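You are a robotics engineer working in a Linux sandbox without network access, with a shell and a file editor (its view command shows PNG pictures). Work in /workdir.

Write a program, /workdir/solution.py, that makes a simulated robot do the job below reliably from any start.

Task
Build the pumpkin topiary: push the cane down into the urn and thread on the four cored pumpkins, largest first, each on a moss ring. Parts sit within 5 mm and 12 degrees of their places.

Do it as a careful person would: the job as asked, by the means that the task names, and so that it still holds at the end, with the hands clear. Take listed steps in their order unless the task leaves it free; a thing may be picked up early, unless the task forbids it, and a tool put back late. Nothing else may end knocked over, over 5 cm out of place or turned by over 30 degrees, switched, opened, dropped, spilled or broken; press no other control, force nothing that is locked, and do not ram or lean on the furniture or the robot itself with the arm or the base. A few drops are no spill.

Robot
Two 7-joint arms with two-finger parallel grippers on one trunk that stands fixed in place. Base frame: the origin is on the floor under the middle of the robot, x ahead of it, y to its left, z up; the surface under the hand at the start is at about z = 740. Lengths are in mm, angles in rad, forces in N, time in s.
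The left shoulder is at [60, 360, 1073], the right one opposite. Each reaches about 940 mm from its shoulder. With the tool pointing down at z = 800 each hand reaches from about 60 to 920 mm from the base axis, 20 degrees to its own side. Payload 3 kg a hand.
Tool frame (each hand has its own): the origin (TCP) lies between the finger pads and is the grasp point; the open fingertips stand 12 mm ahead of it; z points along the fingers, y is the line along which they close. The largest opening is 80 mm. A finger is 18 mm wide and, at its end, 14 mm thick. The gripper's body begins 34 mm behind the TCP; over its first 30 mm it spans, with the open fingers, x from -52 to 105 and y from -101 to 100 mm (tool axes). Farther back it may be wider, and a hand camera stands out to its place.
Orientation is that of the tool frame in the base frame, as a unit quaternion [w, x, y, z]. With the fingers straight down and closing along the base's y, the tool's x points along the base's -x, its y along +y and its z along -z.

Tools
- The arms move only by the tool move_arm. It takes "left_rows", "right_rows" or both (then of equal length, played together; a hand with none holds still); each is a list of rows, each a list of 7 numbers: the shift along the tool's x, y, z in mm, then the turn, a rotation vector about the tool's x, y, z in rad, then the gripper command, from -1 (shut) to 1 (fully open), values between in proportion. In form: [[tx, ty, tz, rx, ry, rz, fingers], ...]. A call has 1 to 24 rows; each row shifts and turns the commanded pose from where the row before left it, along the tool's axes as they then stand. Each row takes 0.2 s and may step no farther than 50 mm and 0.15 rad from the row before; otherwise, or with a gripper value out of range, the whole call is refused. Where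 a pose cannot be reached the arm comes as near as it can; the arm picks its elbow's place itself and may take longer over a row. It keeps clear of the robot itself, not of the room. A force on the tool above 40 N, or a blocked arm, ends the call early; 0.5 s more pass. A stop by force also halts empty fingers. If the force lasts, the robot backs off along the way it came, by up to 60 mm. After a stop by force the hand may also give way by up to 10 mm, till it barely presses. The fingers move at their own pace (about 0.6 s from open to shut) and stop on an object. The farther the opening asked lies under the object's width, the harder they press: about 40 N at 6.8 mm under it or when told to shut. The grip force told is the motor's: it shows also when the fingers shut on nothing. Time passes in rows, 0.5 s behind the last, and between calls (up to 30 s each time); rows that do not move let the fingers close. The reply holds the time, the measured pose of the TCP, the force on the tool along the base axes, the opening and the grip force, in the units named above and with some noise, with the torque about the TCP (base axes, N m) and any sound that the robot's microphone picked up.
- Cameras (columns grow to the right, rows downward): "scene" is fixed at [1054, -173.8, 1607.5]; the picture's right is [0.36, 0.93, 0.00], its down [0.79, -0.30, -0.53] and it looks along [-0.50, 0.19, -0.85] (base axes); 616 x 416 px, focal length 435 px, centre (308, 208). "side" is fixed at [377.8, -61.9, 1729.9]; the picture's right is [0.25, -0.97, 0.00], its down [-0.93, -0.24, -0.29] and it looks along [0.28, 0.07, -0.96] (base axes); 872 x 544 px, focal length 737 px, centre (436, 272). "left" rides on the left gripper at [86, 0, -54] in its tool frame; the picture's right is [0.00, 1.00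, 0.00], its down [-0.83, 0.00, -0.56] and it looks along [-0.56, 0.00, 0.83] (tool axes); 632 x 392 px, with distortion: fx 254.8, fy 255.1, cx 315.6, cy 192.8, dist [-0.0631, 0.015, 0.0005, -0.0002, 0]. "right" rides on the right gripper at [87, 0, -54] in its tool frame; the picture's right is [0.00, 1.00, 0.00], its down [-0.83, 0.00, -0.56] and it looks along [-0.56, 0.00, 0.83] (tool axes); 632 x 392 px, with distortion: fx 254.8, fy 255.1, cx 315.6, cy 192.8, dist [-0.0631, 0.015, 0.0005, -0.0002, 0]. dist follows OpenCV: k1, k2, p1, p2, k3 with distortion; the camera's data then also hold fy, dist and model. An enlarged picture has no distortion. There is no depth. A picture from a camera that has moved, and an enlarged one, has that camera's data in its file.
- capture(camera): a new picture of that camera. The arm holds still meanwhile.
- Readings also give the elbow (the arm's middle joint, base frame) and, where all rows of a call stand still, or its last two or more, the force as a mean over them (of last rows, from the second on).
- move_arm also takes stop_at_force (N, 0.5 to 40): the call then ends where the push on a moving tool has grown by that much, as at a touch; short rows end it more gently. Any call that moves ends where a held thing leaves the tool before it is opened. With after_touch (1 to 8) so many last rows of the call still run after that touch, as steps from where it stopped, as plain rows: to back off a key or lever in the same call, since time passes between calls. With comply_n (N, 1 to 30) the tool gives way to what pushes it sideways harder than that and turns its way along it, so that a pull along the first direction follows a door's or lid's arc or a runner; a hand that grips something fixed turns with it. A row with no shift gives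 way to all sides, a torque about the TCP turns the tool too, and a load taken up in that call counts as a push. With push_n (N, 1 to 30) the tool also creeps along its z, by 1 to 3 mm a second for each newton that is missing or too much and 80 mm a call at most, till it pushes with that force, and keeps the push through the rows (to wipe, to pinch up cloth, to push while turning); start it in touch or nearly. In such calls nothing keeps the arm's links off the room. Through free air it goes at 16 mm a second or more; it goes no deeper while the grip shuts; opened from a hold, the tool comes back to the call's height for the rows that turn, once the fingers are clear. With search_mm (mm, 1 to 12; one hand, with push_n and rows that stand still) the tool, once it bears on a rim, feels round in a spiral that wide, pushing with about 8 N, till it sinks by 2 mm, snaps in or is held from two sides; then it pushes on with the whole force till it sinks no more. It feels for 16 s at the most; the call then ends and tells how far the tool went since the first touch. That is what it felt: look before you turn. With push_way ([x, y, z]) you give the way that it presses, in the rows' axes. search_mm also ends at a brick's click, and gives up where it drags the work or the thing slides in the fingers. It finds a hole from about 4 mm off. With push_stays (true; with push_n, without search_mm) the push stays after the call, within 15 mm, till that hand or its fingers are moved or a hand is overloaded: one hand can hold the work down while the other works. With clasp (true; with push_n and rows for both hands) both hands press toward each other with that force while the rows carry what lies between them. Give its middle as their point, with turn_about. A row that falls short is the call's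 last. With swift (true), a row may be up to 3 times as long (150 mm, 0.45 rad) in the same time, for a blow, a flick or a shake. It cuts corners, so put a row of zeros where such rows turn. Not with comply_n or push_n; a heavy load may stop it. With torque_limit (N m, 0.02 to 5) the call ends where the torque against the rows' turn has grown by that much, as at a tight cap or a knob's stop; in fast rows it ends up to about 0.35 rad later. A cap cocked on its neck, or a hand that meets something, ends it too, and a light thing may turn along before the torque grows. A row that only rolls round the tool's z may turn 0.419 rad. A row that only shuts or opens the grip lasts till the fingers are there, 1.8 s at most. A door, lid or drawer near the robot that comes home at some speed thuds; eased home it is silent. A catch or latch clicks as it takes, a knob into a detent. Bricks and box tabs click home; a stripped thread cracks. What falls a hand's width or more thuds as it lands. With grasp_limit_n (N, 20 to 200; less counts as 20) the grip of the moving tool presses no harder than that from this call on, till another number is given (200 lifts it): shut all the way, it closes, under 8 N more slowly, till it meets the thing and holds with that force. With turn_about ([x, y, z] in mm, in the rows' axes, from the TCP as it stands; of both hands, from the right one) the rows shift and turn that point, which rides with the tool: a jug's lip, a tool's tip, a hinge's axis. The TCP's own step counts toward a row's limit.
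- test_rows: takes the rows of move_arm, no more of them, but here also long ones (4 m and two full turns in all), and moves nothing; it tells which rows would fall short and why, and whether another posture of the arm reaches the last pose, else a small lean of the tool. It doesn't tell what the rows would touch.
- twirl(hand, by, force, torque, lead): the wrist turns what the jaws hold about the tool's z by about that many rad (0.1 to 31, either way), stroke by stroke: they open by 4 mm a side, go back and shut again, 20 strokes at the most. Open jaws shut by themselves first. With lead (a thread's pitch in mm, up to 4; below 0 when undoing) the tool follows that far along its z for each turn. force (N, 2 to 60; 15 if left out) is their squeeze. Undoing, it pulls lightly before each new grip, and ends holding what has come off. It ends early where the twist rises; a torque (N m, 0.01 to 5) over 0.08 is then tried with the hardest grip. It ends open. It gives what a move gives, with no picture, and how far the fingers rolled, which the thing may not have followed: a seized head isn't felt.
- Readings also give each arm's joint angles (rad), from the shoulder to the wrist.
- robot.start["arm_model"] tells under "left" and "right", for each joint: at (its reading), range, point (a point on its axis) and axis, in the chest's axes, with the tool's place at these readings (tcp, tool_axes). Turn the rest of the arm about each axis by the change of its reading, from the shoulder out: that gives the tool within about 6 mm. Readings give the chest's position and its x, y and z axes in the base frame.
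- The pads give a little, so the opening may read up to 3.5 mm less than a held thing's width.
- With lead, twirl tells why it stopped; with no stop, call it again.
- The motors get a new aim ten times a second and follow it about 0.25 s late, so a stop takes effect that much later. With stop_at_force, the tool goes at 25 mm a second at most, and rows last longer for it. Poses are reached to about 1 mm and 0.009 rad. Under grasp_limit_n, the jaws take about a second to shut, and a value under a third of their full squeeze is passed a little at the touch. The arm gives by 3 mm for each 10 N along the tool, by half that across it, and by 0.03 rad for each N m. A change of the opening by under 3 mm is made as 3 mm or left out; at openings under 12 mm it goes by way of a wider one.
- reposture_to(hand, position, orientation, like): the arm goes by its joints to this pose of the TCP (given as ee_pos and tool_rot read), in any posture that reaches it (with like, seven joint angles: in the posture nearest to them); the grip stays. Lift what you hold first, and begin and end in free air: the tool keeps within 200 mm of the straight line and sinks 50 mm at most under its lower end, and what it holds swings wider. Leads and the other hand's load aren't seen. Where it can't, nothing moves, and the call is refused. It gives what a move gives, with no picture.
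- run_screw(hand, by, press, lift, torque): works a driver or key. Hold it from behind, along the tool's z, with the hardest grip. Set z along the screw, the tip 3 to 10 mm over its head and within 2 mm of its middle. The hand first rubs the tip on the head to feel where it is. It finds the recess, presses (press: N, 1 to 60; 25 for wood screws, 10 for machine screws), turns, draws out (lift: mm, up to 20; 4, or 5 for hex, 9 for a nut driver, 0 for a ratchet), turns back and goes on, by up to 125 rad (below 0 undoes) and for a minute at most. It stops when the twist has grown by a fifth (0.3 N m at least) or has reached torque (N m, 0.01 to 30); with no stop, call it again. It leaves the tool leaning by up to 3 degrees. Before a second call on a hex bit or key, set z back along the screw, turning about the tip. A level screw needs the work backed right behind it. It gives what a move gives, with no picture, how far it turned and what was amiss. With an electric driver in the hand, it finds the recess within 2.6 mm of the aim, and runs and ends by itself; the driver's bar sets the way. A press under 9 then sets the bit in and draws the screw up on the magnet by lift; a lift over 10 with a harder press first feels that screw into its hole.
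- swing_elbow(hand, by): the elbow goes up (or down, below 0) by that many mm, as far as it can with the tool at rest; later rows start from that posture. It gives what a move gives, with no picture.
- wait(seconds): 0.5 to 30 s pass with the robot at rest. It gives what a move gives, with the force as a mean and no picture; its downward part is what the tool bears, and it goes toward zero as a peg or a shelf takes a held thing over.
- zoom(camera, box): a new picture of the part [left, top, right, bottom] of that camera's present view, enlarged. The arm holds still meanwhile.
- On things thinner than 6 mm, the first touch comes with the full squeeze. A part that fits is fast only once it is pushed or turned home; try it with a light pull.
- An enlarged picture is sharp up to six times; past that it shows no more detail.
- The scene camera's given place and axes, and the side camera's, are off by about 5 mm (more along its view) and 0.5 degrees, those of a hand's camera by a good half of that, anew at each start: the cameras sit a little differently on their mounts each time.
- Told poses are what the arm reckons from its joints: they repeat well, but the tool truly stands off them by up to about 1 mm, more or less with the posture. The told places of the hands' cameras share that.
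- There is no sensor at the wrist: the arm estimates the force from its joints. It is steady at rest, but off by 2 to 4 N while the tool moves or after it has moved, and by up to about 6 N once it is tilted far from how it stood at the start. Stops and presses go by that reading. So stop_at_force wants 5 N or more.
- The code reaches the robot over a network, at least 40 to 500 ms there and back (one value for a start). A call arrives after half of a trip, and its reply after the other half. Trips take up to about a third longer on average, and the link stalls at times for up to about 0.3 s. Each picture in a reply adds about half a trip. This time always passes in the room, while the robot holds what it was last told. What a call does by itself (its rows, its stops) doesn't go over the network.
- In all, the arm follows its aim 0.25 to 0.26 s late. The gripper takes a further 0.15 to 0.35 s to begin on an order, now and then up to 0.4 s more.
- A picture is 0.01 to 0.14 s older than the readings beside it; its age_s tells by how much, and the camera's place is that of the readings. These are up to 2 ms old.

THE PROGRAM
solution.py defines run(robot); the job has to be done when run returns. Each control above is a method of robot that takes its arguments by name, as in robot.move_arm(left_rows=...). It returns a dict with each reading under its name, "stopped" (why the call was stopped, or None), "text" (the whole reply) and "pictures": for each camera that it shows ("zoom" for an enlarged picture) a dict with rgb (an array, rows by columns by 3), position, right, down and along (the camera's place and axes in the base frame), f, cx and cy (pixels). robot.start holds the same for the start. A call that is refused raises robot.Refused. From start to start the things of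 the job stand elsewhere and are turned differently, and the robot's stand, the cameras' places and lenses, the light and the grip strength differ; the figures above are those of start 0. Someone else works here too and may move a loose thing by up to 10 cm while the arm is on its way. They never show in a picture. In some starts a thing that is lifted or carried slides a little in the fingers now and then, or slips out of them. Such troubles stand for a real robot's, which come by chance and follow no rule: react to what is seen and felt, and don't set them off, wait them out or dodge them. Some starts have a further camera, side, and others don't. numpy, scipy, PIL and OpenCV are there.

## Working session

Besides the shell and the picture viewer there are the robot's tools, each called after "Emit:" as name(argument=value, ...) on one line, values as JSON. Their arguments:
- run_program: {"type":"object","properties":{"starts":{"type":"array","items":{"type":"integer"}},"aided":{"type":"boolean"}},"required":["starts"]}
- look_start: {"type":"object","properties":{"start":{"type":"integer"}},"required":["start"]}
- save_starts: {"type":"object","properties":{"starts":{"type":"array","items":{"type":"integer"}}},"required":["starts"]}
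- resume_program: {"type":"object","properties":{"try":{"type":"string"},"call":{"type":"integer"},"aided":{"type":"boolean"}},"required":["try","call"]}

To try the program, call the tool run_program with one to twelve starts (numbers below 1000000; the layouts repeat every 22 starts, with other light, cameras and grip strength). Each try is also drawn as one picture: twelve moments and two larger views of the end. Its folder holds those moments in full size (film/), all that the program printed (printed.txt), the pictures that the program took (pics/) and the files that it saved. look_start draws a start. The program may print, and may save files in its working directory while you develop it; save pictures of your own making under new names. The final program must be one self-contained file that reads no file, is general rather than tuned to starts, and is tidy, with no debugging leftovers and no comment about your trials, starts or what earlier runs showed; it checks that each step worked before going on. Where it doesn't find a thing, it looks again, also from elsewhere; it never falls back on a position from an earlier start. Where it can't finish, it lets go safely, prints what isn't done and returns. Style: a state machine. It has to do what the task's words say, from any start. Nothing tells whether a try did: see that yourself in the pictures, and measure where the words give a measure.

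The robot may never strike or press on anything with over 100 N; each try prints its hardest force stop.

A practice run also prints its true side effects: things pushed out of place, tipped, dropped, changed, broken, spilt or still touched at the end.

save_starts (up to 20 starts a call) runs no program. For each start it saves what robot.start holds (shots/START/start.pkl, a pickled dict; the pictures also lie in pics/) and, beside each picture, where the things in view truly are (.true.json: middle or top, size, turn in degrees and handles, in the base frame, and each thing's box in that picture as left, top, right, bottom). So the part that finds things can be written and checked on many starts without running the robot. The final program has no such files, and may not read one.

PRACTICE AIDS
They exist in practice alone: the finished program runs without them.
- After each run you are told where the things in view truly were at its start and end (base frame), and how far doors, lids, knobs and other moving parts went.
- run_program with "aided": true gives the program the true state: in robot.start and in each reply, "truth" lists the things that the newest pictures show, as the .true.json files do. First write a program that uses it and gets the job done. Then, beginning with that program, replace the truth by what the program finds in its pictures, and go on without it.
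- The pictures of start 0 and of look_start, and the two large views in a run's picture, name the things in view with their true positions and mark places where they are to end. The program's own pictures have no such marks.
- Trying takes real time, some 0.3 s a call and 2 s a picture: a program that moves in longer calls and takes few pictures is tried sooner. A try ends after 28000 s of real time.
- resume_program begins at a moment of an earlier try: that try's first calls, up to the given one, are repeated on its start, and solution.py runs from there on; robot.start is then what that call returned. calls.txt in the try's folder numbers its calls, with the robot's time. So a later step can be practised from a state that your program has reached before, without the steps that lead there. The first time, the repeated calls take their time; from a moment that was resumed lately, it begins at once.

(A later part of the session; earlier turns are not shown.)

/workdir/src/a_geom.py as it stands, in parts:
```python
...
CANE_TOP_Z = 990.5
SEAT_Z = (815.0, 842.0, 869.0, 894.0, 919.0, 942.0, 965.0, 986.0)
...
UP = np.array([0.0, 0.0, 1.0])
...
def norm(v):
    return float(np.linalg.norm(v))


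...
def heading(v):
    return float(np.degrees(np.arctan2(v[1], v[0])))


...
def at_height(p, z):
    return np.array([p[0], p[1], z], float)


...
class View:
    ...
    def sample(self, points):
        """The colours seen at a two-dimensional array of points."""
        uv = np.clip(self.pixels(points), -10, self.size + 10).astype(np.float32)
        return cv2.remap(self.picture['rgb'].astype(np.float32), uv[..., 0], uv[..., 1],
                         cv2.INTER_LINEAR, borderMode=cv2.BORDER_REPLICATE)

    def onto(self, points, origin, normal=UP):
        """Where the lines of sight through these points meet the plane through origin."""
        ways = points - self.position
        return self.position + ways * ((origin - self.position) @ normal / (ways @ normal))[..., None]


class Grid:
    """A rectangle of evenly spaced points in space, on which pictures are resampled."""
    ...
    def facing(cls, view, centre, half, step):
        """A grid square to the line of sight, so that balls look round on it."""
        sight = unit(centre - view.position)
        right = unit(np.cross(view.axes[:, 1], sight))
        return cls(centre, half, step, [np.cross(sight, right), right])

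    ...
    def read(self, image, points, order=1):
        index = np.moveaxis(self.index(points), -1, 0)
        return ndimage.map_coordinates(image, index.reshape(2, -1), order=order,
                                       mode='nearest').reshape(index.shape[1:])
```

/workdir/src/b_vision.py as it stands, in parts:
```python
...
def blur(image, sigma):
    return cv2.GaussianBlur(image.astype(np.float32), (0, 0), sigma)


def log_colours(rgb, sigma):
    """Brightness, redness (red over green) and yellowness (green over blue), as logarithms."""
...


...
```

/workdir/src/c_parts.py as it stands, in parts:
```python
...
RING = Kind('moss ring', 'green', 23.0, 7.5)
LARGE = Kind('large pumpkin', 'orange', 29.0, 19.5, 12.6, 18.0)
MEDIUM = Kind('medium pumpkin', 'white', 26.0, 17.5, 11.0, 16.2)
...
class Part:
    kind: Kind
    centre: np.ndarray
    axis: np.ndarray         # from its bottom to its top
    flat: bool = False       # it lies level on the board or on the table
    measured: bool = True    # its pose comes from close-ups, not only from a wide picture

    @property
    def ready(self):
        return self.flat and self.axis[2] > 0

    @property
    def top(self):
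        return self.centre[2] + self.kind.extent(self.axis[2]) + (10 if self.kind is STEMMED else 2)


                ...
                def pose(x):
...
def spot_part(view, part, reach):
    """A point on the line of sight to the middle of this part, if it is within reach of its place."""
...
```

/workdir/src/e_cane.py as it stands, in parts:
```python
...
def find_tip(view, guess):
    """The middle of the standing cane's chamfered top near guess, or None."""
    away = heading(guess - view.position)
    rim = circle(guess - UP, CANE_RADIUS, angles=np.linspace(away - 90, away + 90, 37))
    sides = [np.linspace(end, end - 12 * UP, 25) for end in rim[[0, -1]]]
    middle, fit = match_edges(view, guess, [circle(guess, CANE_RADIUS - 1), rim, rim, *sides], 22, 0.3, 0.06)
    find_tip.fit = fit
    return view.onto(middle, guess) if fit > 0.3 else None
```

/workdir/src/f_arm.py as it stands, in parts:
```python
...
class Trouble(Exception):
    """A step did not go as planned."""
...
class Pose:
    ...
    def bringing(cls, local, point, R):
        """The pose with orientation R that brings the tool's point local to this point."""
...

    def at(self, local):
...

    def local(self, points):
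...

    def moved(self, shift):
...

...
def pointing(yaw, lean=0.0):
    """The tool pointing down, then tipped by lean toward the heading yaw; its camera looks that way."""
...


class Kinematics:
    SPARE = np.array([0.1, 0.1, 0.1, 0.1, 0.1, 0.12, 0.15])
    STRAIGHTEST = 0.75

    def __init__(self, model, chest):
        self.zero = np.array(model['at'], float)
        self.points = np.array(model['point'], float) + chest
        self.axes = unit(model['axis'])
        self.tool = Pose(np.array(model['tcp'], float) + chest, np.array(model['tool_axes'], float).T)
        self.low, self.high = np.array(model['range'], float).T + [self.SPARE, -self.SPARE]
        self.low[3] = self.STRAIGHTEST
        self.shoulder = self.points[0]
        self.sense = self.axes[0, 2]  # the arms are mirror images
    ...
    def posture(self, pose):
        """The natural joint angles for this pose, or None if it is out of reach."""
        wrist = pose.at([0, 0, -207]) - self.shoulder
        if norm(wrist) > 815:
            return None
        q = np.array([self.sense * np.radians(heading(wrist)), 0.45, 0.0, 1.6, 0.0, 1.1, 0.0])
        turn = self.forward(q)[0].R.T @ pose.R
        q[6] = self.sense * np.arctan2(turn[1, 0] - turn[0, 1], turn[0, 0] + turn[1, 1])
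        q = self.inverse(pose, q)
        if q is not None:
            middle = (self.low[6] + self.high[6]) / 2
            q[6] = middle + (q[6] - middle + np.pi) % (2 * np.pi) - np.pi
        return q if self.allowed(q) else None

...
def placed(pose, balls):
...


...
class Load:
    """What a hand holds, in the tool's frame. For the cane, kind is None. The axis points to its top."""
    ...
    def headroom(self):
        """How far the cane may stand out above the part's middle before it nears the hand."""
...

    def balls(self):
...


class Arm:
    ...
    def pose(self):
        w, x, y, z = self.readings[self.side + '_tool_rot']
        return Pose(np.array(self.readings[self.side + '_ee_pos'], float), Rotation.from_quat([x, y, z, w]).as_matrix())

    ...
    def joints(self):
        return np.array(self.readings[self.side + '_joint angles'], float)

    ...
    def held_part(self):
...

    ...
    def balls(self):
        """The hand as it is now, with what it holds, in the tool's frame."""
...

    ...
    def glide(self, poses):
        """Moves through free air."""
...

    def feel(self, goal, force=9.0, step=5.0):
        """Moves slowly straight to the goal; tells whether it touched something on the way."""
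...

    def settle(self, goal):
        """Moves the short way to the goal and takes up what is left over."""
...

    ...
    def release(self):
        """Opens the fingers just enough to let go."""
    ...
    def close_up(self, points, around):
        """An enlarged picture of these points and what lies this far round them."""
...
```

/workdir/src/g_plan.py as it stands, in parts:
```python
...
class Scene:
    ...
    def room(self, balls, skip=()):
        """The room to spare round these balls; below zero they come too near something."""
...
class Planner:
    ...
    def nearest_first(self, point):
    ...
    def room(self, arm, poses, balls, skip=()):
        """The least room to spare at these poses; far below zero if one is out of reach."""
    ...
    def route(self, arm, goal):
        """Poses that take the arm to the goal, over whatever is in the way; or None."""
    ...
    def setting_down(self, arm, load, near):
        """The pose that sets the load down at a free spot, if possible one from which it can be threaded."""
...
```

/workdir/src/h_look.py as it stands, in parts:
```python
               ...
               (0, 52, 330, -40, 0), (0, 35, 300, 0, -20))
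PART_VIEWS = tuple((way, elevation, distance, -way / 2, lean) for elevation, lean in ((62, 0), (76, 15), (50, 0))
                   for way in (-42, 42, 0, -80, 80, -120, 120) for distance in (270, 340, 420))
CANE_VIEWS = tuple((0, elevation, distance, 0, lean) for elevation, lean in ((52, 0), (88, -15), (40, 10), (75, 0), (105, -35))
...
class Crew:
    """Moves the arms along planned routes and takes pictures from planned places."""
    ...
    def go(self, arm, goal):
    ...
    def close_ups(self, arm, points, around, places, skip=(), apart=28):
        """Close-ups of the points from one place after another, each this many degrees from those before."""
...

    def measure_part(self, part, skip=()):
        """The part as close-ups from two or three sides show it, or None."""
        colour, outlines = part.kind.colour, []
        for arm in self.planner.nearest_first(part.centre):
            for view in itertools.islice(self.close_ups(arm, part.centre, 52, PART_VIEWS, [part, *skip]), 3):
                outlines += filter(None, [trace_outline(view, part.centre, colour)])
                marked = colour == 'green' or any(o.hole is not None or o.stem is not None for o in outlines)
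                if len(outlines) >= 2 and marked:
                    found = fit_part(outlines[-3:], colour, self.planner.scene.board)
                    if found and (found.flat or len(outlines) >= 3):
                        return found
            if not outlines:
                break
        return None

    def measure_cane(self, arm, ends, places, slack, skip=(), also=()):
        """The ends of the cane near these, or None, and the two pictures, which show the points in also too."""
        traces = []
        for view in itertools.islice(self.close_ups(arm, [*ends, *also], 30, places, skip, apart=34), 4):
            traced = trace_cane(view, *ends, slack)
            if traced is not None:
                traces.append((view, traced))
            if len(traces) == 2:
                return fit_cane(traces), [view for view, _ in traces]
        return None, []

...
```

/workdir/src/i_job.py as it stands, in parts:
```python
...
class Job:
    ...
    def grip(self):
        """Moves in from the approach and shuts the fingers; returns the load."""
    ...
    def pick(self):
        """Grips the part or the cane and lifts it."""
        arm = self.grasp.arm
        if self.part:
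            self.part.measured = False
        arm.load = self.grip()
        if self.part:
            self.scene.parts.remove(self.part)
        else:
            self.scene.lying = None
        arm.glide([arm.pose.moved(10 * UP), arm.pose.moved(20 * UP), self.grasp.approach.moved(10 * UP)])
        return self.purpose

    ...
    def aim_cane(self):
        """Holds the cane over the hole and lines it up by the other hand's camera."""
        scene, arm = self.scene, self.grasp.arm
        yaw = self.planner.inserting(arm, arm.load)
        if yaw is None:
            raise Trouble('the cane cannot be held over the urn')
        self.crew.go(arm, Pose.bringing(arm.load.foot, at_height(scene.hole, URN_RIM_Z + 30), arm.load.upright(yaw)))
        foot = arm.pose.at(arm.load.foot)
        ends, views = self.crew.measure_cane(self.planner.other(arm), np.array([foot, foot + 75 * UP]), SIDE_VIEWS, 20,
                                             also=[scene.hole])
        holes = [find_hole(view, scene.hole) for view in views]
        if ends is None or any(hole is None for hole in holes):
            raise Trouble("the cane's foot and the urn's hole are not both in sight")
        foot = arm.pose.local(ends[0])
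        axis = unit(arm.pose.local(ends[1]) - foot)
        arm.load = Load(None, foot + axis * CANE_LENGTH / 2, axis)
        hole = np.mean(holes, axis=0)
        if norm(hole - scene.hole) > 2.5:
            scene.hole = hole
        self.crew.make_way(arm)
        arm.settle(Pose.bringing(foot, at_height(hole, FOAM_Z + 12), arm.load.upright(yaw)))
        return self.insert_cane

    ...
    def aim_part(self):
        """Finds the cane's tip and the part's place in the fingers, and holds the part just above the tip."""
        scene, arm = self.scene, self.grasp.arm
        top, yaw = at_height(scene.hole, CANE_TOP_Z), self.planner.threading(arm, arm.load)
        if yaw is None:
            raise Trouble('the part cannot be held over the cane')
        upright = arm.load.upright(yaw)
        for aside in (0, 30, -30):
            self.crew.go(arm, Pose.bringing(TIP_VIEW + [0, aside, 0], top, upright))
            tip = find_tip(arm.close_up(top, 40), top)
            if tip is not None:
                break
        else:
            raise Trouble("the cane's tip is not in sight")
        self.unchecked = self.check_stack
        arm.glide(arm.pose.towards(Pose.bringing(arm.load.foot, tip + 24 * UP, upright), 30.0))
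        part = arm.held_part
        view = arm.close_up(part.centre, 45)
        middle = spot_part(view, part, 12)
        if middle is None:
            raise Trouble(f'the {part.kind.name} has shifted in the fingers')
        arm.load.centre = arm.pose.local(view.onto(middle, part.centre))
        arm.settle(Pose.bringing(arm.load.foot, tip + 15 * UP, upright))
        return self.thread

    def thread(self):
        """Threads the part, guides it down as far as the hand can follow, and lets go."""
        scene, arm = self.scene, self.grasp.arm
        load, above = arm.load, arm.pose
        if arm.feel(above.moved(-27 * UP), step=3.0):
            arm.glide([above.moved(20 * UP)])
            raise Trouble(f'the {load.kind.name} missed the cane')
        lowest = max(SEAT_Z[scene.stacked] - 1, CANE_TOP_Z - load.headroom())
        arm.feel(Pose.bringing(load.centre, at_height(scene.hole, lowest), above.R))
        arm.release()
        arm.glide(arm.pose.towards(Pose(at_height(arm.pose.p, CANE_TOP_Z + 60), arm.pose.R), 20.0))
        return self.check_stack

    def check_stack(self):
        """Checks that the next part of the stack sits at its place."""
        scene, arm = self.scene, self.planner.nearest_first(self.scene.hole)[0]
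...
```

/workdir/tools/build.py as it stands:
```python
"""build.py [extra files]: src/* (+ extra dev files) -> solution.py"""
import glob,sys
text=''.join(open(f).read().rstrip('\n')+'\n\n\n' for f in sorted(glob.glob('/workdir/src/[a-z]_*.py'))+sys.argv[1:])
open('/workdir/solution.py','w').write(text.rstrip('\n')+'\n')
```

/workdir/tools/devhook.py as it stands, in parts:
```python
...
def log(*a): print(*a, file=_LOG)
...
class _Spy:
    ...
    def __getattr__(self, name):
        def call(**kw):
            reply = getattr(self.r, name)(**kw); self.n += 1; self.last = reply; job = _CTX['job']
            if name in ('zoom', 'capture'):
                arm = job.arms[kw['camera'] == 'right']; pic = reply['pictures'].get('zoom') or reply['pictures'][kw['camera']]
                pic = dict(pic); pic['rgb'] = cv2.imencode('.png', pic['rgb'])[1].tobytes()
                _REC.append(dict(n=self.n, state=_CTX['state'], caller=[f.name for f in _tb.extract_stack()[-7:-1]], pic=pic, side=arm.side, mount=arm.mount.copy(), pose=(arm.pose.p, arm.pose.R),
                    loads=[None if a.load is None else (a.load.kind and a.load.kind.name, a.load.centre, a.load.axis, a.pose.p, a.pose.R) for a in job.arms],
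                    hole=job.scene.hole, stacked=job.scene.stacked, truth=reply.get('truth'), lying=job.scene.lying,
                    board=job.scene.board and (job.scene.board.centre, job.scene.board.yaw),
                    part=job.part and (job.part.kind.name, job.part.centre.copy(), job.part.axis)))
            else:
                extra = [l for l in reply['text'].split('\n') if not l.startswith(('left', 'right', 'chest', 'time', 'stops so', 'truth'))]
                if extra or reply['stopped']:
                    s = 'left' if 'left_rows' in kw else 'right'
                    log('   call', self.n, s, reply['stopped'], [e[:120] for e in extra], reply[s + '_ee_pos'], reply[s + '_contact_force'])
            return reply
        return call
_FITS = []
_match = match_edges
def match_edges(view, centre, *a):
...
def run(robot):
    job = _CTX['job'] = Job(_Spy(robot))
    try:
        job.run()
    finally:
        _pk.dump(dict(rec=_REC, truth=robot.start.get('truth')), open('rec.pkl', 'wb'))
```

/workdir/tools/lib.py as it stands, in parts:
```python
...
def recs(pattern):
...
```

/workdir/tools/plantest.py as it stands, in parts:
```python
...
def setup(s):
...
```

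View /workdir/view/a.png

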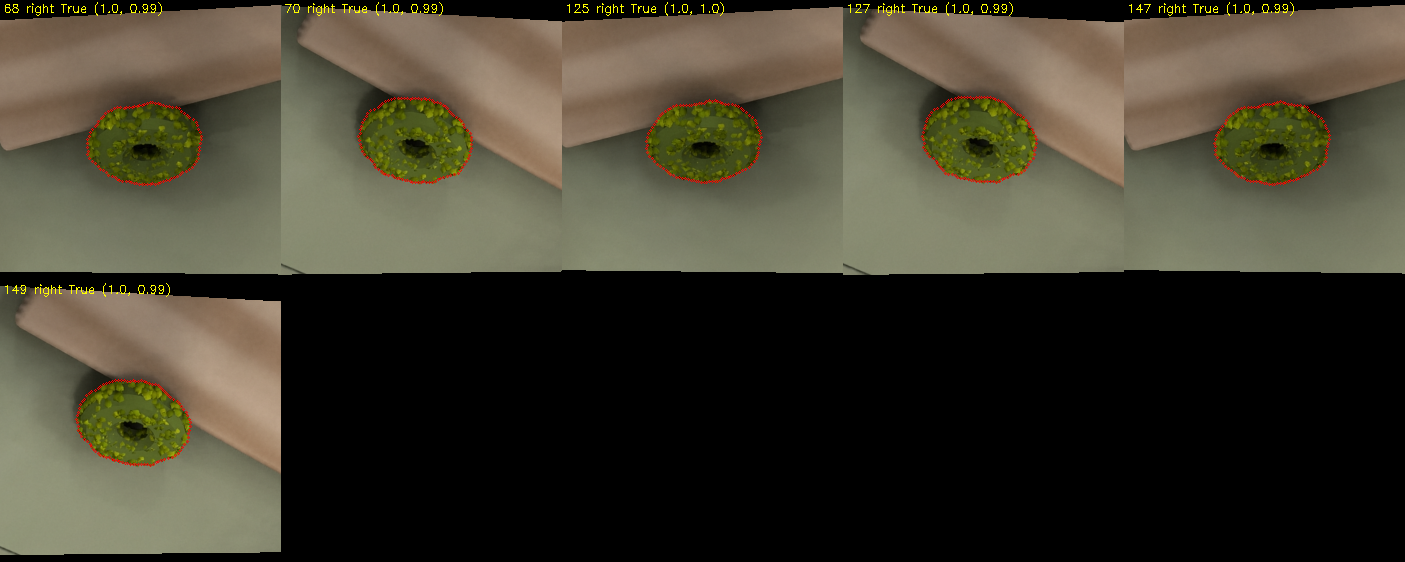

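```bash
cd /workdir && cat > /tmp/a.py <<'EOF'
import sys; sys.argv=sys.argv[:1]
exec(open('/workdir/tools/plantest.py').read())
np.set_printoptions(precision=2,suppress=True)
R=[r for r in recs('016_start1')][-1]
print(R['state'],R['pose'])
S,P,arms=setup(1); S.lying=None; S.standing=True; S.stacked=3
S.parts=[p for p in S.parts if not (p.kind is LARGE or p.kind is MEDIUM or (p.kind is RING and (abs(p.centre[0]-711)<3 or abs(p.centre[0]-639)<3)))]
def put(arm,pose):
    q=Rotation.from_matrix(pose.R).as_quat(); arm.readings[arm.side+'_tool_rot']=[q[3],*q[:3]]; arm.readings[arm.side+'_ee_pos']=pose.p; arm.readings[arm.side+'_joint angles']=arm.kinematics.posture(pose)
arm=arms[0]; put(arm,Pose(R['pose'][0]+10*UP,R['pose'][1])); put(arms[1],Pose(np.array([380.,-340,1130]),pointing(0)))
arm.readings['left_grip_width']=51.5; arm.load=Load(MEDIUM,np.array([0.2,0,2.3]),np.array([0,0,-1.]))
goal=P.setting_down(arm,arm.load,arm.pose.p); print(goal.p,heading(-goal.R[:,0]),arm.joints,arm.kinematics.posture(goal))
print(S.room(placed(goal.moved(60*UP),arm.balls())), P.route(arm,goal.moved(60*UP)))
print(arm.kinematics.low,arm.kinematics.high)
EOF
python3 /tmp/a.py
```

```text
approach_part (array([686.8, 256. , 821.6]), array([[-0.29,  0.96,  0.02],
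       [ 0.8 ,  0.25, -0.55],
       [-0.53, -0.14, -0.84]]))
[680.18 -57.79 771.8 ] -33.95571960611121 [-0.22  0.64  0.31  1.89  0.64  0.71 -1.75] [ 0.59  1.03 -0.    1.25 -0.    0.87 -0.  ]
38.69442369403429 [Pose(p=array([686.39, 236.39, 831.61]), R=array([[-0.33,  0.94, -0.01],
       [ 0.8 ,  0.28, -0.53],
       [-0.5 , -0.18, -0.85]])), Pose(p=array([685.97, 216.78, 831.62]), R=array([[-0.38,  0.93, -0.03],
       [ 0.8 ,  0.31, -0.51],
       [-0.46, -0.21, -0.86]])), Pose(p=array([685.56, 197.17, 831.64]), R=array([[-0.42,  0.91, -0.05],
       [ 0.81,  0.34, -0.48],
       [-0.42, -0.24, -0.88]])), Pose(p=array([685.14, 177.55, 831.65]), R=array([[-0.45,  0.89, -0.07],
       [ 0.81,  0.38, -0.45],
       [-0.38, -0.26, -0.89]])), Pose(p=array([684.73, 157.94, 831.66]), R=array([[-0.49,  0.87, -0.08],
       [ 0.81,  0.42, -0.42],
       [-0.33, -0.27, -0.9 ]])), Pose(p=array([684.32, 138.33, 831.67]), R=array([[-0.53,  0.84, -0.1 ],
       [ 0.8 ,  0.46, -0.39],
       [-0.28, -0.28, -0.92]])), Pose(p=array([683.9 , 118.72, 831.69]), R=array([[-0.56,  0.82, -0.1 ],
       [ 0.79,  0.5 , -0.35],
       [-0.24, -0.28, -0.93]])), Pose(p=array([683.49,  99.11, 831.7 ]), R=array([[-0.59,  0.8 , -0.11],
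       [ 0.78,  0.54, -0.32],
       [-0.19, -0.27, -0.94]])), Pose(p=array([683.07,  79.5 , 831.71]), R=array([[-0.63,  0.77, -0.11],
       [ 0.77,  0.58, -0.28],
       [-0.15, -0.26, -0.95]])), Pose(p=array([682.66,  59.88, 831.73]), R=array([[-0.66,  0.75, -0.11],
       [ 0.75,  0.62, -0.24],
       [-0.11, -0.24, -0.97]])), Pose(p=array([682.25,  40.27, 831.74]), R=array([[-0.69,  0.72, -0.1 ],
       [ 0.72,  0.66, -0.2 ],
       [-0.07, -0.21, -0.98]])), Pose(p=array([681.83,  20.66, 831.75]), R=array([[-0.72,  0.69, -0.09],
       [ 0.7 ,  0.7 , -0.16],
       [-0.05, -0.17, -0.98]])), Pose(p=array([681.42,   1.05, 831.76]), R=array([[-0.75,  0.66, -0.07],
       [ 0.67,  0.74, -0.12],
       [-0.02, -0.14, -0.99]])), Pose(p=array([681.01, -18.56, 831.77]), R=array([[-0.77,  0.63, -0.05],
       [ 0.63,  0.77, -0.08],
       [-0.01, -0.09, -1.  ]])), Pose(p=array([680.59, -38.17, 831.79]), R=array([[-0.8 ,  0.6 , -0.03],
       [ 0.6 ,  0.8 , -0.04],
       [ 0.  , -0.05, -1.  ]])), Pose(p=array([680.18, -57.79, 831.8 ]), R=array([[-0.83,  0.56,  0.  ],
       [ 0.56,  0.83,  0.  ],
       [ 0.  ,  0.  , -1.  ]]))]
[-2.76 -1.63 -2.76  0.75 -2.76 -0.46 -3.5 ] [2.76 1.63 2.76 2.94 2.76 3.   1.93]
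```

```bash
cd /workdir && cat > tools/sub.py <<'EOF'
import os; os.chdir('/workdir')
def sub(path, old, new, count=1):
    s=open(path).read()
    assert s.count(old)>=1, (path, old)
    open(path,'w').write(s.replace(old,new,count))
def add(path, text):
    s=open(path).read().rstrip('\n')+'\n'
    open(path,'w').write(s+text)
EOF
python3 - <<'EOF'
exec(open('/workdir/tools/sub.py').read())
add('src/c_parts.py','''

def surface_pattern(view, part):
    """The grooves or flecks round the middle of the part."""
    grid = Grid.facing(view, part.centre, 0.62 * part.kind.radius + 1.2, 0.4)
    bright = log_colours(view.sample(grid.points), 1.5)[0]
    return np.tanh((bright - blur(bright, 5)) / 0.15).astype(np.float32)


def same_pattern(a, b):
    same_pattern.fit = cv2.matchTemplate(a, b[3:-3, 3:-3], cv2.TM_CCOEFF_NORMED).max()
    return same_pattern.fit > 0.6
''')
sub('src/e_cane.py','fit > 0.3 else None','fit > 0.6 else None')
sub('src/f_arm.py','''    axis: np.ndarray

    @property
    def inverted''','''    axis: np.ndarray
    pattern: np.ndarray = None  # its surface, as the hand's camera last saw it

    @property
    def inverted''')
add('src/f_arm.py','''
    def look_at_part(self):
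        """A close-up of the held part, and whether it sits in the fingers as it did at the last look."""
        view = self.close_up(self.held_part.centre, 45)
        before, self.load.pattern = self.load.pattern, surface_pattern(view, self.held_part)
        return view, before is None or same_pattern(before, self.load.pattern)
''')
sub('src/f_arm.py','''        if norm(wrist) > 815:
''','''        if norm(wrist) > 815 or heading(wrist) * np.sign(self.shoulder[1]) < -self.FARTHEST_INWARD:
''')
sub('src/f_arm.py','''    STRAIGHTEST = 0.75
''','''    STRAIGHTEST = 0.75
    FARTHEST_INWARD = 48  # degrees
''')
sub('src/i_job.py','''        arm.load = self.grip()
        if self.part:
            self.scene.parts.remove(self.part)
''','''        arm.load = self.grip()
        if self.part:
            self.scene.parts.remove(self.part)
            arm.look_at_part()
''')
sub('src/i_job.py','''        part = arm.held_part
        view = arm.close_up(part.centre, 45)
        middle = spot_part(view, part, 12)
        if middle is None:
            raise Trouble(f'the {part.kind.name} has shifted in the fingers')
        arm.load.centre = arm.pose.local(view.onto(middle, part.centre))
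        arm.settle(Pose.bringing(arm.load.foot, tip + 15 * UP, upright))
        return self.thread
''','''        part, (view, steady) = arm.held_part, arm.look_at_part()
        middle = spot_part(view, part, 6)
        if middle is None or not steady:
            raise Trouble(f'the {part.kind.name} has shifted in the fingers')
        foot = arm.pose.local(view.onto(middle, part.centre) - part.kind.half * UP)
        arm.settle(Pose.bringing(foot, tip + 15 * UP, upright))
        return self.thread
''')
sub('src/i_job.py','''        """Threads the part, guides it down as far as the hand can follow, and lets go."""
        scene, arm = self.scene, self.grasp.arm
        load, above = arm.load, arm.pose
        if arm.feel(above.moved(-27 * UP), step=3.0):
            arm.glide([above.moved(20 * UP)])
            raise Trouble(f'the {load.kind.name} missed the cane')
        lowest = max(SEAT_Z[scene.stacked] - 1, CANE_TOP_Z - load.headroom())
        arm.feel(Pose.bringing(load.centre, at_height(scene.hole, lowest), above.R))
        arm.release()
''','''        """Threads the part, guides it down as far as the hand can follow, and lets go.

        A part that binds on the cane is let go there: lifting it would draw the cane out with it.
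        """
        scene, arm = self.scene, self.grasp.arm
        load, above = arm.load, arm.pose
        if not arm.feel(above.moved(-27 * UP), step=3.0):
            lowest = max(SEAT_Z[scene.stacked] - 1, CANE_TOP_Z - load.headroom())
            arm.feel(Pose.bringing(load.centre, at_height(scene.hole, lowest), above.R))
        elif arm.pose.at(load.foot)[2] > CANE_TOP_Z - 4 and arm.look_at_part()[1]:
            arm.glide([above.moved(20 * UP)])
            raise Trouble(f'the {load.kind.name} missed the cane')
        arm.release()
''')
sub('src/i_job.py','SIDE_VIEWS, 20,\n','SIDE_VIEWS, 40,\n')
sub('src/h_look.py','self.close_ups(arm, [*ends, *also], 30, places','self.close_ups(arm, [*ends, *also], slack + 18, places')
sub('src/h_look.py','''        colour, outlines = part.kind.colour, []
        for arm in self.planner.nearest_first(part.centre):
            for view in itertools.islice(self.close_ups(arm, part.centre, 52, PART_VIEWS, [part, *skip]), 3):
''','''        colour, outlines, found = part.kind.colour, [], None
        for arm in self.planner.nearest_first(part.centre):
            for view in itertools.islice(self.close_ups(arm, part.centre, 52, PART_VIEWS, [part]), 3):
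''')
sub('src/h_look.py','''            if not outlines:
                break
        return None
''','''            if not outlines:
                break
        return found
''')
sub('src/h_look.py','def measure_part(self, part, skip=()):','def measure_part(self, part):')
sub('src/h_look.py','for elevation, lean in ((62, 0), (76, 15), (50, 0))\n','for elevation, lean in ((62, 0), (76, 15), (50, 0), (36, 15))\n')
sub('tools/devhook.py','''            else:
                extra''','''            else:
                for s in ('left', 'right'):
                    if s + '_rows' in kw or kw.get('hand') == s: _MOVES.append((self.n, s, reply[s + '_joint angles'], reply[s + '_ee_pos'], reply[s + '_tool_rot'], kw.get(s + '_rows'), reply['time_s']))
                extra''')
sub('tools/devhook.py','_FITS = []\n','''_FITS = []; _MOVES = []; _FAILS = []
_same = same_pattern
def same_pattern(a, b):
    r = _same(a, b); _FITS.append(f'pat{same_pattern.fit:.2f}'); return r
_go = Crew.go
def _go2(self, arm, goal):
    try:
        _go(self, arm, goal)
    except Trouble as e:
        sc = self.planner.scene
        _FAILS.append(dict(why=str(e), side=arm.side, goal=(goal.p, goal.R), readings={k: v for k, v in arm.readings.items() if k not in ('pictures', 'truth')},
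            loads=[a.load and (a.load.kind and a.load.kind.name, a.load.centre, a.load.axis) for a in self.planner.arms],
            scene={k: v for k, v in vars(sc).items() if k not in ('grid', 'board', 'parts')}, board=sc.board and (sc.board.centre, sc.board.yaw),
            parts=[(p.kind.name, p.centre, p.axis, p.flat, p.measured) for p in sc.parts]))
        raise
Crew.go = _go2
''')
sub('tools/devhook.py',"dict(rec=_REC, ","dict(rec=_REC, moves=_MOVES, fails=_FAILS[:6], ")
sub('tools/devhook.py',"""log('   call', self.n, s, reply['stopped'], [e[:120] for e in extra], ""","""log('   call', self.n, s, str(reply['stopped'])[:90], [e[:80] for e in extra if not e.startswith('stopped')], """)
EOF
(python3 tools/plantest.py 0 1 2 3 4 5 6 7 8 9 10 > /tmp/p1b.txt 2>&1 &  python3 tools/plantest.py 11 12 13 14 15 16 17 18 19 20 21 > /tmp/p2b.txt 2>&1; wait); cat /tmp/p1b.txt /tmp/p2b.txt | grep -c .;  cat /tmp/p1b.txt /tmp/p2b.txt | grep "NO"; python3 tools/build.py tools/devhook.py
```

```text
22
```

```bash
cd /workdir && python3 - <<'EOF'
exec(open('/workdir/tools/sub.py').read())
sub('src/i_job.py','''        foot = arm.pose.local(view.onto(middle, part.centre) - part.kind.half * UP)
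        arm.settle(Pose.bringing(foot, tip + 15 * UP, upright))
''','''        arm.load.centre = arm.pose.local(view.onto(middle, part.centre))
        arm.load.pattern = surface_pattern(view, arm.held_part)
        arm.settle(Pose.bringing(arm.load.foot, tip + 15 * UP, upright))
''')
EOF
python3 tools/build.py tools/devhook.py
```

```text
(no output)
```

Emit:
run_program(starts=[1,18,16,3,6,8,10,14], aided=true)

```text
start 1: the program ran to its end; ended at 769 s after 434 calls; force stops 0; side effects: none; picture: runs/017_start1/film.png
truly, at the start (base frame, mm): iron urn middle [806.0, -103.0, 782.0], turned -2.0 degrees; moss ring middle [635.0, 134.0, 759.0], turned 97.0 degrees; large cored pumpkin middle [804.0, -292.0, 771.0], turned -59.0 degrees; moss ring middle [711.0, 106.0, 759.0], turned 69.0 degrees; medium cored pumpkin middle [690.0, 219.0, 762.0], turned 78.0 degrees; moss ring middle [894.0, -285.0, 757.0], turned 62.0 degrees; small cored pumpkin middle [778.0, 138.0, 767.0], turned 90.0 degrees; moss ring middle [639.0, -233.0, 759.0], turned 97.0 degrees; stemmed cored pumpkin middle [831.0, -191.0, 771.0], turned -12.0 degrees; garden cane middle [656.0, -57.0, 768.0], turned 165.0 degrees; topiary board middle [756.0, -59.0, 754.0], turned -91.0 degrees; folded blue t-shirt middle [813.0, -463.0, 771.0], turned -89.0 degrees; folded blue t-shirt middle [811.0, -460.0, 750.0], turned -91.0 degrees
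truly, at the end (base frame, mm): iron urn middle [806.0, -103.0, 782.0], turned -2.0 degrees; moss ring middle [806.0, -105.0, 965.0], turned 125.0 degrees; large cored pumpkin middle [806.0, -104.0, 842.0], turned 5.0 degrees; moss ring middle [806.0, -104.0, 919.0], turned 100.0 degrees; medium cored pumpkin middle [806.0, -104.0, 894.0], turned -140.0 degrees; moss ring middle [806.0, -104.0, 869.0], turned -160.0 degrees; small cored pumpkin middle [806.0, -105.0, 942.0], turned -176.0 degrees; moss ring middle [806.0, -104.0, 815.0], turned 108.0 degrees; stemmed cored pumpkin middle [805.0, -105.0, 991.0], turned 16.0 degrees; garden cane middle [806.0, -104.0, 879.0], turned 65.0 degrees
approach_part: the moss ring is no longer where it was
The topiary is built.

start 18: the program ran to its end; ended at 1437 s after 869 calls; force stops 0; side effects: none; picture: runs/017_start18/film.png
truly, at the start (base frame, mm): iron urn middle [761.0, -152.0, 782.0], turned -179.0 degrees; moss ring middle [765.0, 212.0, 755.0], turned -2.0 degrees; large cored pumpkin middle [717.0, -44.0, 771.0], turned 164.0 degrees; moss ring middle [670.0, -133.0, 759.0], turned -176.0 degrees; medium cored pumpkin middle [782.0, 118.0, 769.0], turned -103.0 degrees; moss ring middle [861.0, -259.0, 755.0], turned 91.0 degrees; small cored pumpkin middle [669.0, 260.0, 756.0], turned -43.0 degrees; moss ring middle [575.0, -228.0, 757.0], turned -103.0 degrees; stemmed cored pumpkin middle [702.0, 35.0, 771.0], turned -171.0 degrees; garden cane middle [615.0, -60.0, 768.0], turned 155.0 degrees; topiary board middle [715.0, -60.0, 754.0], turned -90.0 degrees; folded blue t-shirt middle [763.0, -463.0, 771.0], turned -89.0 degrees; folded blue t-shirt middle [761.0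, -460.0, 750.0], turned -91.0 degrees
truly, at the end (base frame, mm): iron urn middle [761.0, -152.0, 782.0], turned -179.0 degrees; moss ring middle [762.0, -153.0, 815.0], turned 34.0 degrees; large cored pumpkin middle [762.0, -154.0, 842.0], turned -65.0 degrees; moss ring middle [658.0, -63.0, 759.0], turned -163.0 degrees; medium cored pumpkin middle [782.0, 118.0, 769.0], turned -103.0 degrees; moss ring middle [861.0, -259.0, 755.0], turned 91.0 degrees; small cored pumpkin middle [659.0, -250.0, 767.0], turned 154.0 degrees; moss ring middle [575.0, -228.0, 757.0], turned -103.0 degrees; stemmed cored pumpkin middle [702.0, 35.0, 771.0], turned -171.0 degrees; garden cane middle [762.0, -154.0, 879.0], turned 68.0 degrees
turn_over: the left hand lost what it held
approach_part: the moss ring is no longer where it was
aim_part: the moss ring has shifted in the fingers
aim_part: the moss ring has shifted in the fingers
aim_part: the moss ring has shifted in the fingers
aim_part: the moss ring has shifted in the fingers
examine: the left arm finds no free way
aim_part: the moss ring has shifted in the fingers
aim_part: the moss ring has shifted in the fingers
aim_part: the moss ring has shifted in the fingers
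examine: the left arm finds no free way
aim_part: the moss ring has shifted in the fingers
aim_part: the moss ring has shifted in the fingers
Not done: thread on the moss ring, thread on the medium pumpkin, thread on the moss ring, thread on the small pumpkin, thread on the moss ring, thread on the stemmed pumpkin.

start 16: the program ran to its end; ended at 958 s after 587 calls; force stops 0; side effects: none; picture: runs/017_start16/film.png
truly, at the start (base frame, mm): iron urn middle [712.0, -19.0, 782.0], turned 68.0 degrees; moss ring middle [577.0, 289.0, 759.0], turned -14.0 degrees; large cored pumpkin middle [854.0, -126.0, 771.0], turned 158.0 degrees; moss ring middle [663.0, 164.0, 759.0], turned 4.0 degrees; medium cored pumpkin middle [749.0, 253.0, 769.0], turned 132.0 degrees; moss ring middle [820.0, 8.0, 759.0], turned -91.0 degrees; small cored pumpkin middle [812.0, 349.0, 767.0], turned 112.0 degrees; moss ring middle [692.0, -144.0, 759.0], turned 23.0 degrees; stemmed cored pumpkin middle [600.0, -77.0, 771.0], turned 13.0 degrees; garden cane middle [612.0, 87.0, 768.0], turned 97.0 degrees; folded blue t-shirt middle [763.0, -313.0, 771.0], turned -89.0 degrees; folded blue t-shirt middle [761.0, -310.0, 750.0], turned -91.0 degrees
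truly, at the end (base frame, mm): iron urn middle [712.0, -19.0, 782.0], turned 68.0 degrees; moss ring middle [713.0, -19.0, 965.0], turned 65.0 degrees; large cored pumpkin middle [712.0, -20.0, 842.0], turned -176.0 degrees; moss ring middle [712.0, -19.0, 919.0], turned -148.0 degrees; medium cored pumpkin middle [712.0, -20.0, 894.0], turned 0.0 degrees; moss ring middle [713.0, -19.0, 869.0], turned -54.0 degrees; small cored pumpkin middle [712.0, -20.0, 942.0], turned -27.0 degrees; moss ring middle [712.0, -21.0, 815.0], turned 5.0 degrees; stemmed cored pumpkin middle [711.0, -20.0, 991.0], turned 32.0 degrees; garden cane middle [712.0, -20.0, 879.0], turned 72.0 degrees
aim_part: the moss ring has shifted in the fingers
aim_part: the moss ring has shifted in the fingers
aim_part: the moss ring has shifted in the fingers
aim_part: the left hand lost what it held
The topiary is built.

start 3: the program ran to its end; ended at 124 s after 53 calls; force stops 0; side effects: none; picture: runs/017_start3/film.png
truly, at the start (base frame, mm): iron urn middle [782.0, 183.0, 782.0], turned 173.0 degrees; moss ring middle [821.0, 311.0, 759.0], turned -177.0 degrees; large cored pumpkin middle [580.0, -130.0, 771.0], turned 107.0 degrees; moss ring middle [783.0, 45.0, 759.0], turned 41.0 degrees; medium cored pumpkin middle [564.0, 304.0, 763.0], turned -126.0 degrees; moss ring middle [856.0, -136.0, 756.0], turned -106.0 degrees; small cored pumpkin middle [731.0, 347.0, 767.0], turned -138.0 degrees; moss ring middle [814.0, -59.0, 759.0], turned 54.0 degrees; stemmed cored pumpkin middle [669.0, 47.0, 771.0], turned 175.0 degrees; garden cane middle [612.0, 102.0, 768.0], turned -162.0 degrees; topiary board middle [712.0, 102.0, 754.0], turned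 -90.0 degrees
truly, at the end (base frame, mm): iron urn middle [782.0, 183.0, 782.0], turned 173.0 degrees; moss ring middle [821.0, 311.0, 759.0], turned -177.0 degrees; large cored pumpkin middle [580.0, -130.0, 771.0], turned 107.0 degrees; moss ring middle [783.0, 45.0, 759.0], turned 41.0 degrees; medium cored pumpkin middle [564.0, 304.0, 763.0], turned -126.0 degrees; moss ring middle [856.0, -136.0, 756.0], turned -106.0 degrees; small cored pumpkin middle [731.0, 347.0, 767.0], turned -138.0 degrees; moss ring middle [814.0, -59.0, 759.0], turned 54.0 degrees; stemmed cored pumpkin middle [669.0, 47.0, 771.0], turned 175.0 degrees; garden cane middle [612.0, 102.0, 768.0], turned -162.0 degrees; topiary board middle [712.0, 102.0, 754.0], turned -90.0 degrees; orange t-shirt middle [977.0, 74.0, 766.0], its own corners (two of the hem, then the upper outer ends) [[995.0, 66.0, 741.0], [961.0, 124.0, 741.0], [939.0, 160.0, 745.0], [1043.0, 1.0, 741.0]], the middle of its top edge [977.0, 188.0, 741.0], 24% lying open
survey: the urn's hole is not in sight
survey: the urn's hole is not in sight
survey: the urn's hole is not in sight
survey: the right arm cannot get above the board
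survey: the urn's hole is not in sight
survey: the urn's hole is not in sight
survey: the right arm finds no free way
survey: the right arm finds no free way
survey: the right arm finds no free way
survey: the right arm finds no free way
survey: the right arm finds no free way
Not done: push the cane down into the urn, thread on the moss ring, thread on the large pumpkin, thread on the moss ring, thread on the medium pumpkin, thread on the moss ring, thread on the small pumpkin, thread on the moss ring, thread on the stemmed pumpkin.

start 6: the program ran to its end; ended at 588 s after 362 calls; force stops 0; side effects: none; picture: runs/017_start6/film.png
truly, at the start (base frame, mm): iron urn middle [755.0, 40.0, 782.0], turned -90.0 degrees; moss ring middle [711.0, 272.0, 759.0], turned -107.0 degrees; large cored pumpkin middle [732.0, -163.0, 771.0], turned -13.0 degrees; moss ring middle [674.0, 151.0, 759.0], turned -72.0 degrees; medium cored pumpkin middle [785.0, 155.0, 769.0], turned -50.0 degrees; moss ring middle [771.0, -46.0, 759.0], turned -169.0 degrees; small cored pumpkin middle [782.0, 242.0, 767.0], turned -10.0 degrees; moss ring middle [856.0, -201.0, 757.0], turned -90.0 degrees; stemmed cored pumpkin middle [561.0, -135.0, 761.0], turned -46.0 degrees; garden cane middle [615.0, 40.0, 768.0], turned 179.0 degrees; topiary board middle [715.0, 40.0, 754.0], turned -90.0 degrees
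truly, at the end (base frame, mm): iron urn middle [755.0, 40.0, 782.0], turned -90.0 degrees; moss ring middle [767.0, 193.0, 759.0], turned -35.0 degrees; large cored pumpkin middle [755.0, 39.0, 842.0], turned 21.0 degrees; moss ring middle [756.0, 40.0, 869.0], turned 172.0 degrees; medium cored pumpkin middle [756.0, 40.0, 894.0], turned -109.0 degrees; moss ring middle [754.0, 39.0, 815.0], turned 173.0 degrees; small cored pumpkin middle [782.0, 242.0, 767.0], turned -10.0 degrees; moss ring middle [674.0, 166.0, 759.0], turned -117.0 degrees; stemmed cored pumpkin middle [561.0, -135.0, 761.0], turned -46.0 degrees; garden cane middle [755.0, 40.0, 879.0], turned -54.0 degrees; topiary board middle [715.0, 40.0, 754.0], turned -90.0 degrees; orange t-shirt middle [977.0, 24.0, 766.0], its own corners (two of the hem, then the upper outer ends) [[995.0, 16.0, 741.0], [961.0, 74.0, 741.0], [939.0, 110.0, 745.0], [1043.0, -49.0, 741.0]], the middle of its top edge [977.0, 138.0, 741.0], 24% lying open
aim_part: the moss ring has shifted in the fingers
aim_part: the left hand lost what it held
examine: the right arm finds no free way
take_stock: the right arm finds no free way
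take_stock: the right arm finds no free way
take_stock: the right arm finds no free way
take_stock: the right arm finds no free way
take_stock: the right arm finds no free way
take_stock: the right arm finds no free way
take_stock: the right arm finds no free way
take_stock: the right arm finds no free way
take_stock: the right arm finds no free way
Not done: thread on the moss ring, thread on the small pumpkin, thread on the moss ring, thread on the stemmed pumpkin.

start 8: the program ran to its end; ended at 1283 s after 668 calls; force stops 0; side effects: none; picture: runs/017_start8/film.png
truly, at the start (base frame, mm): iron urn middle [782.0, 68.0, 782.0], turned -86.0 degrees; moss ring middle [670.0, 182.0, 759.0], turned 178.0 degrees; large cored pumpkin middle [743.0, -125.0, 771.0], turned 12.0 degrees; moss ring middle [744.0, -28.0, 759.0], turned 40.0 degrees; medium cored pumpkin middle [561.0, 344.0, 761.0], turned 18.0 degrees; moss ring middle [573.0, 123.0, 756.0], turned 94.0 degrees; small cored pumpkin middle [795.0, 268.0, 767.0], turned 0.0 degrees; moss ring middle [568.0, 53.0, 755.0], turned 12.0 degrees; stemmed cored pumpkin middle [777.0, 188.0, 771.0], turned 110.0 degrees; garden cane middle [615.0, 90.0, 768.0], turned 174.0 degrees; folded blue t-shirt middle [763.0, -313.0, 771.0], turned -89.0 degrees; folded blue t-shirt middle [761.0, -310.0, 750.0], turned -91.0 degrees; topiary board middle [715.0, 90.0, 754.0], turned -90.0 degrees
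truly, at the end (base frame, mm): iron urn middle [781.0, 68.0, 782.0], turned -86.0 degrees; moss ring middle [669.0, 182.0, 759.0], turned 178.0 degrees; large cored pumpkin middle [742.0, -125.0, 771.0], turned 12.0 degrees; moss ring middle [743.0, -28.0, 759.0], turned 40.0 degrees; medium cored pumpkin middle [559.0, 344.0, 761.0], turned 17.0 degrees; moss ring middle [571.0, 122.0, 756.0], turned 93.0 degrees; small cored pumpkin middle [794.0, 268.0, 767.0], turned 0.0 degrees; moss ring middle [567.0, 53.0, 755.0], turned 12.0 degrees; stemmed cored pumpkin middle [776.0, 188.0, 771.0], turned 110.0 degrees; garden cane middle [612.0, 88.0, 768.0], turned 180.0 degrees
aim_cane: the cane's foot and the urn's hole are not both in sight
aim_cane: the cane's foot and the urn's hole are not both in sight
aim_cane: the cane's foot and the urn's hole are not both in sight
aim_cane: the cane's foot and the urn's hole are not both in sight
aim_cane: the cane's foot and the urn's hole are not both in sight
aim_cane: the cane's foot and the urn's hole are not both in sight
aim_cane: the cane's foot and the urn's hole are not both in sight
aim_cane: the cane's foot and the urn's hole are not both in sight
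aim_cane: the cane's foot and the urn's hole are not both in sight
aim_cane: the cane's foot and the urn's hole are not both in sight
aim_cane: the cane's foot and the urn's hole are not both in sight
Not done: push the cane down into the urn, thread on the moss ring, thread on the large pumpkin, thread on the moss ring, thread on the medium pumpkin, thread on the moss ring, thread on the small pumpkin, thread on the moss ring, thread on the stemmed pumpkin.

start 10: the program ran to its end; ended at 1182 s after 761 calls; force stops 0; side effects: none; picture: runs/017_start10/film.png
truly, at the start (base frame, mm): iron urn middle [739.0, 90.0, 782.0], turned -91.0 degrees; moss ring middle [743.0, 194.0, 759.0], turned -115.0 degrees; large cored pumpkin middle [732.0, -105.0, 771.0], turned -177.0 degrees; moss ring middle [749.0, 294.0, 759.0], turned 109.0 degrees; medium cored pumpkin middle [851.0, 257.0, 763.0], turned -129.0 degrees; moss ring middle [582.0, -79.0, 759.0], turned -1.0 degrees; small cored pumpkin middle [576.0, 283.0, 767.0], turned 117.0 degrees; moss ring middle [724.0, -4.0, 759.0], turned 153.0 degrees; stemmed cored pumpkin middle [818.0, -108.0, 771.0], turned 86.0 degrees; garden cane middle [599.0, 94.0, 768.0], turned 176.0 degrees; folded blue t-shirt middle [763.0, -313.0, 771.0], turned -89.0 degrees; folded blue t-shirt middle [761.0, -310.0, 750.0], turned -91.0 degrees; topiary board middle [699.0, 91.0, 754.0], turned -91.0 degrees
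truly, at the end (base frame, mm): iron urn middle [739.0, 90.0, 782.0], turned -91.0 degrees; moss ring middle [679.0, 217.0, 759.0], turned -80.0 degrees; large cored pumpkin middle [732.0, -105.0, 771.0], turned -177.0 degrees; moss ring middle [749.0, 294.0, 759.0], turned 109.0 degrees; medium cored pumpkin middle [851.0, 257.0, 763.0], turned -129.0 degrees; moss ring middle [582.0, -79.0, 759.0], turned -1.0 degrees; small cored pumpkin middle [576.0, 283.0, 767.0], turned 117.0 degrees; moss ring middle [724.0, -4.0, 759.0], turned 153.0 degrees; stemmed cored pumpkin middle [818.0, -109.0, 771.0], turned 86.0 degrees; garden cane middle [738.0, 90.0, 879.0], turned -56.0 degrees
aim_part: the moss ring has shifted in the fingers
aim_part: the moss ring has shifted in the fingers
aim_part: the moss ring has shifted in the fingers
aim_part: the moss ring has shifted in the fingers
recover: the left hand lost what it held
check_stack: the moss ring is not on the cane
aim_part: the moss ring has shifted in the fingers
aim_part: the moss ring has shifted in the fingers
aim_part: the moss ring has shifted in the fingers
aim_part: the moss ring has shifted in the fingers
aim_part: the moss ring has shifted in the fingers
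Not done: thread on the moss ring, thread on the large pumpkin, thread on the moss ring, thread on the medium pumpkin, thread on the moss ring, thread on the small pumpkin, thread on the moss ring, thread on the stemmed pumpkin.

start 14: the program ran to its end; ended at 773 s after 464 calls; force stops 0; side effects: none; picture: runs/017_start14/film.png
truly, at the start (base frame, mm): iron urn middle [747.0, 111.0, 782.0], turned -91.0 degrees; moss ring middle [797.0, 359.0, 759.0], turned 102.0 degrees; large cored pumpkin middle [853.0, -90.0, 766.0], turned -94.0 degrees; moss ring middle [652.0, 281.0, 759.0], turned -23.0 degrees; medium cored pumpkin middle [778.0, 209.0, 769.0], turned -81.0 degrees; moss ring middle [601.0, -37.0, 759.0], turned 165.0 degrees; small cored pumpkin middle [579.0, 305.0, 767.0], turned -18.0 degrees; moss ring middle [593.0, -101.0, 759.0], turned 7.0 degrees; stemmed cored pumpkin middle [732.0, 21.0, 771.0], turned -147.0 degrees; garden cane middle [607.0, 113.0, 768.0], turned -180.0 degrees; topiary board middle [707.0, 112.0, 754.0], turned -91.0 degrees; folded blue t-shirt middle [763.0, -313.0, 771.0], turned -89.0 degrees; folded blue t-shirt middle [761.0, -310.0, 750.0], turned -91.0 degrees
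truly, at the end (base frame, mm): iron urn middle [747.0, 111.0, 782.0], turned -91.0 degrees; moss ring middle [797.0, 359.0, 759.0], turned 102.0 degrees; large cored pumpkin middle [853.0, -90.0, 766.0], turned -94.0 degrees; moss ring middle [747.0, 113.0, 815.0], turned 170.0 degrees; medium cored pumpkin middle [778.0, 209.0, 769.0], turned -81.0 degrees; moss ring middle [601.0, -37.0, 759.0], turned 165.0 degrees; small cored pumpkin middle [579.0, 305.0, 767.0], turned -18.0 degrees; moss ring middle [593.0, -101.0, 759.0], turned 7.0 degrees; stemmed cored pumpkin middle [732.0, 21.0, 771.0], turned -147.0 degrees; garden cane middle [747.0, 111.0, 879.0], turned -55.0 degrees
choose: the large pumpkin is not in sight
check_stack: the large pumpkin is not on the cane
choose: the large pumpkin is not in sight
check_stack: the large pumpkin is not on the cane
choose: the large pumpkin is not in sight
check_stack: the large pumpkin is not on the cane
choose: the large pumpkin is not in sight
check_stack: the large pumpkin is not on the cane
choose: the large pumpkin is not in sight
check_stack: the large pumpkin is not on the cane
choose: the large pumpkin is not in sight
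Not done: thread on the large pumpkin, thread on the moss ring, thread on the medium pumpkin, thread on the moss ring, thread on the small pumpkin, thread on the moss ring, thread on the stemmed pumpkin.
```

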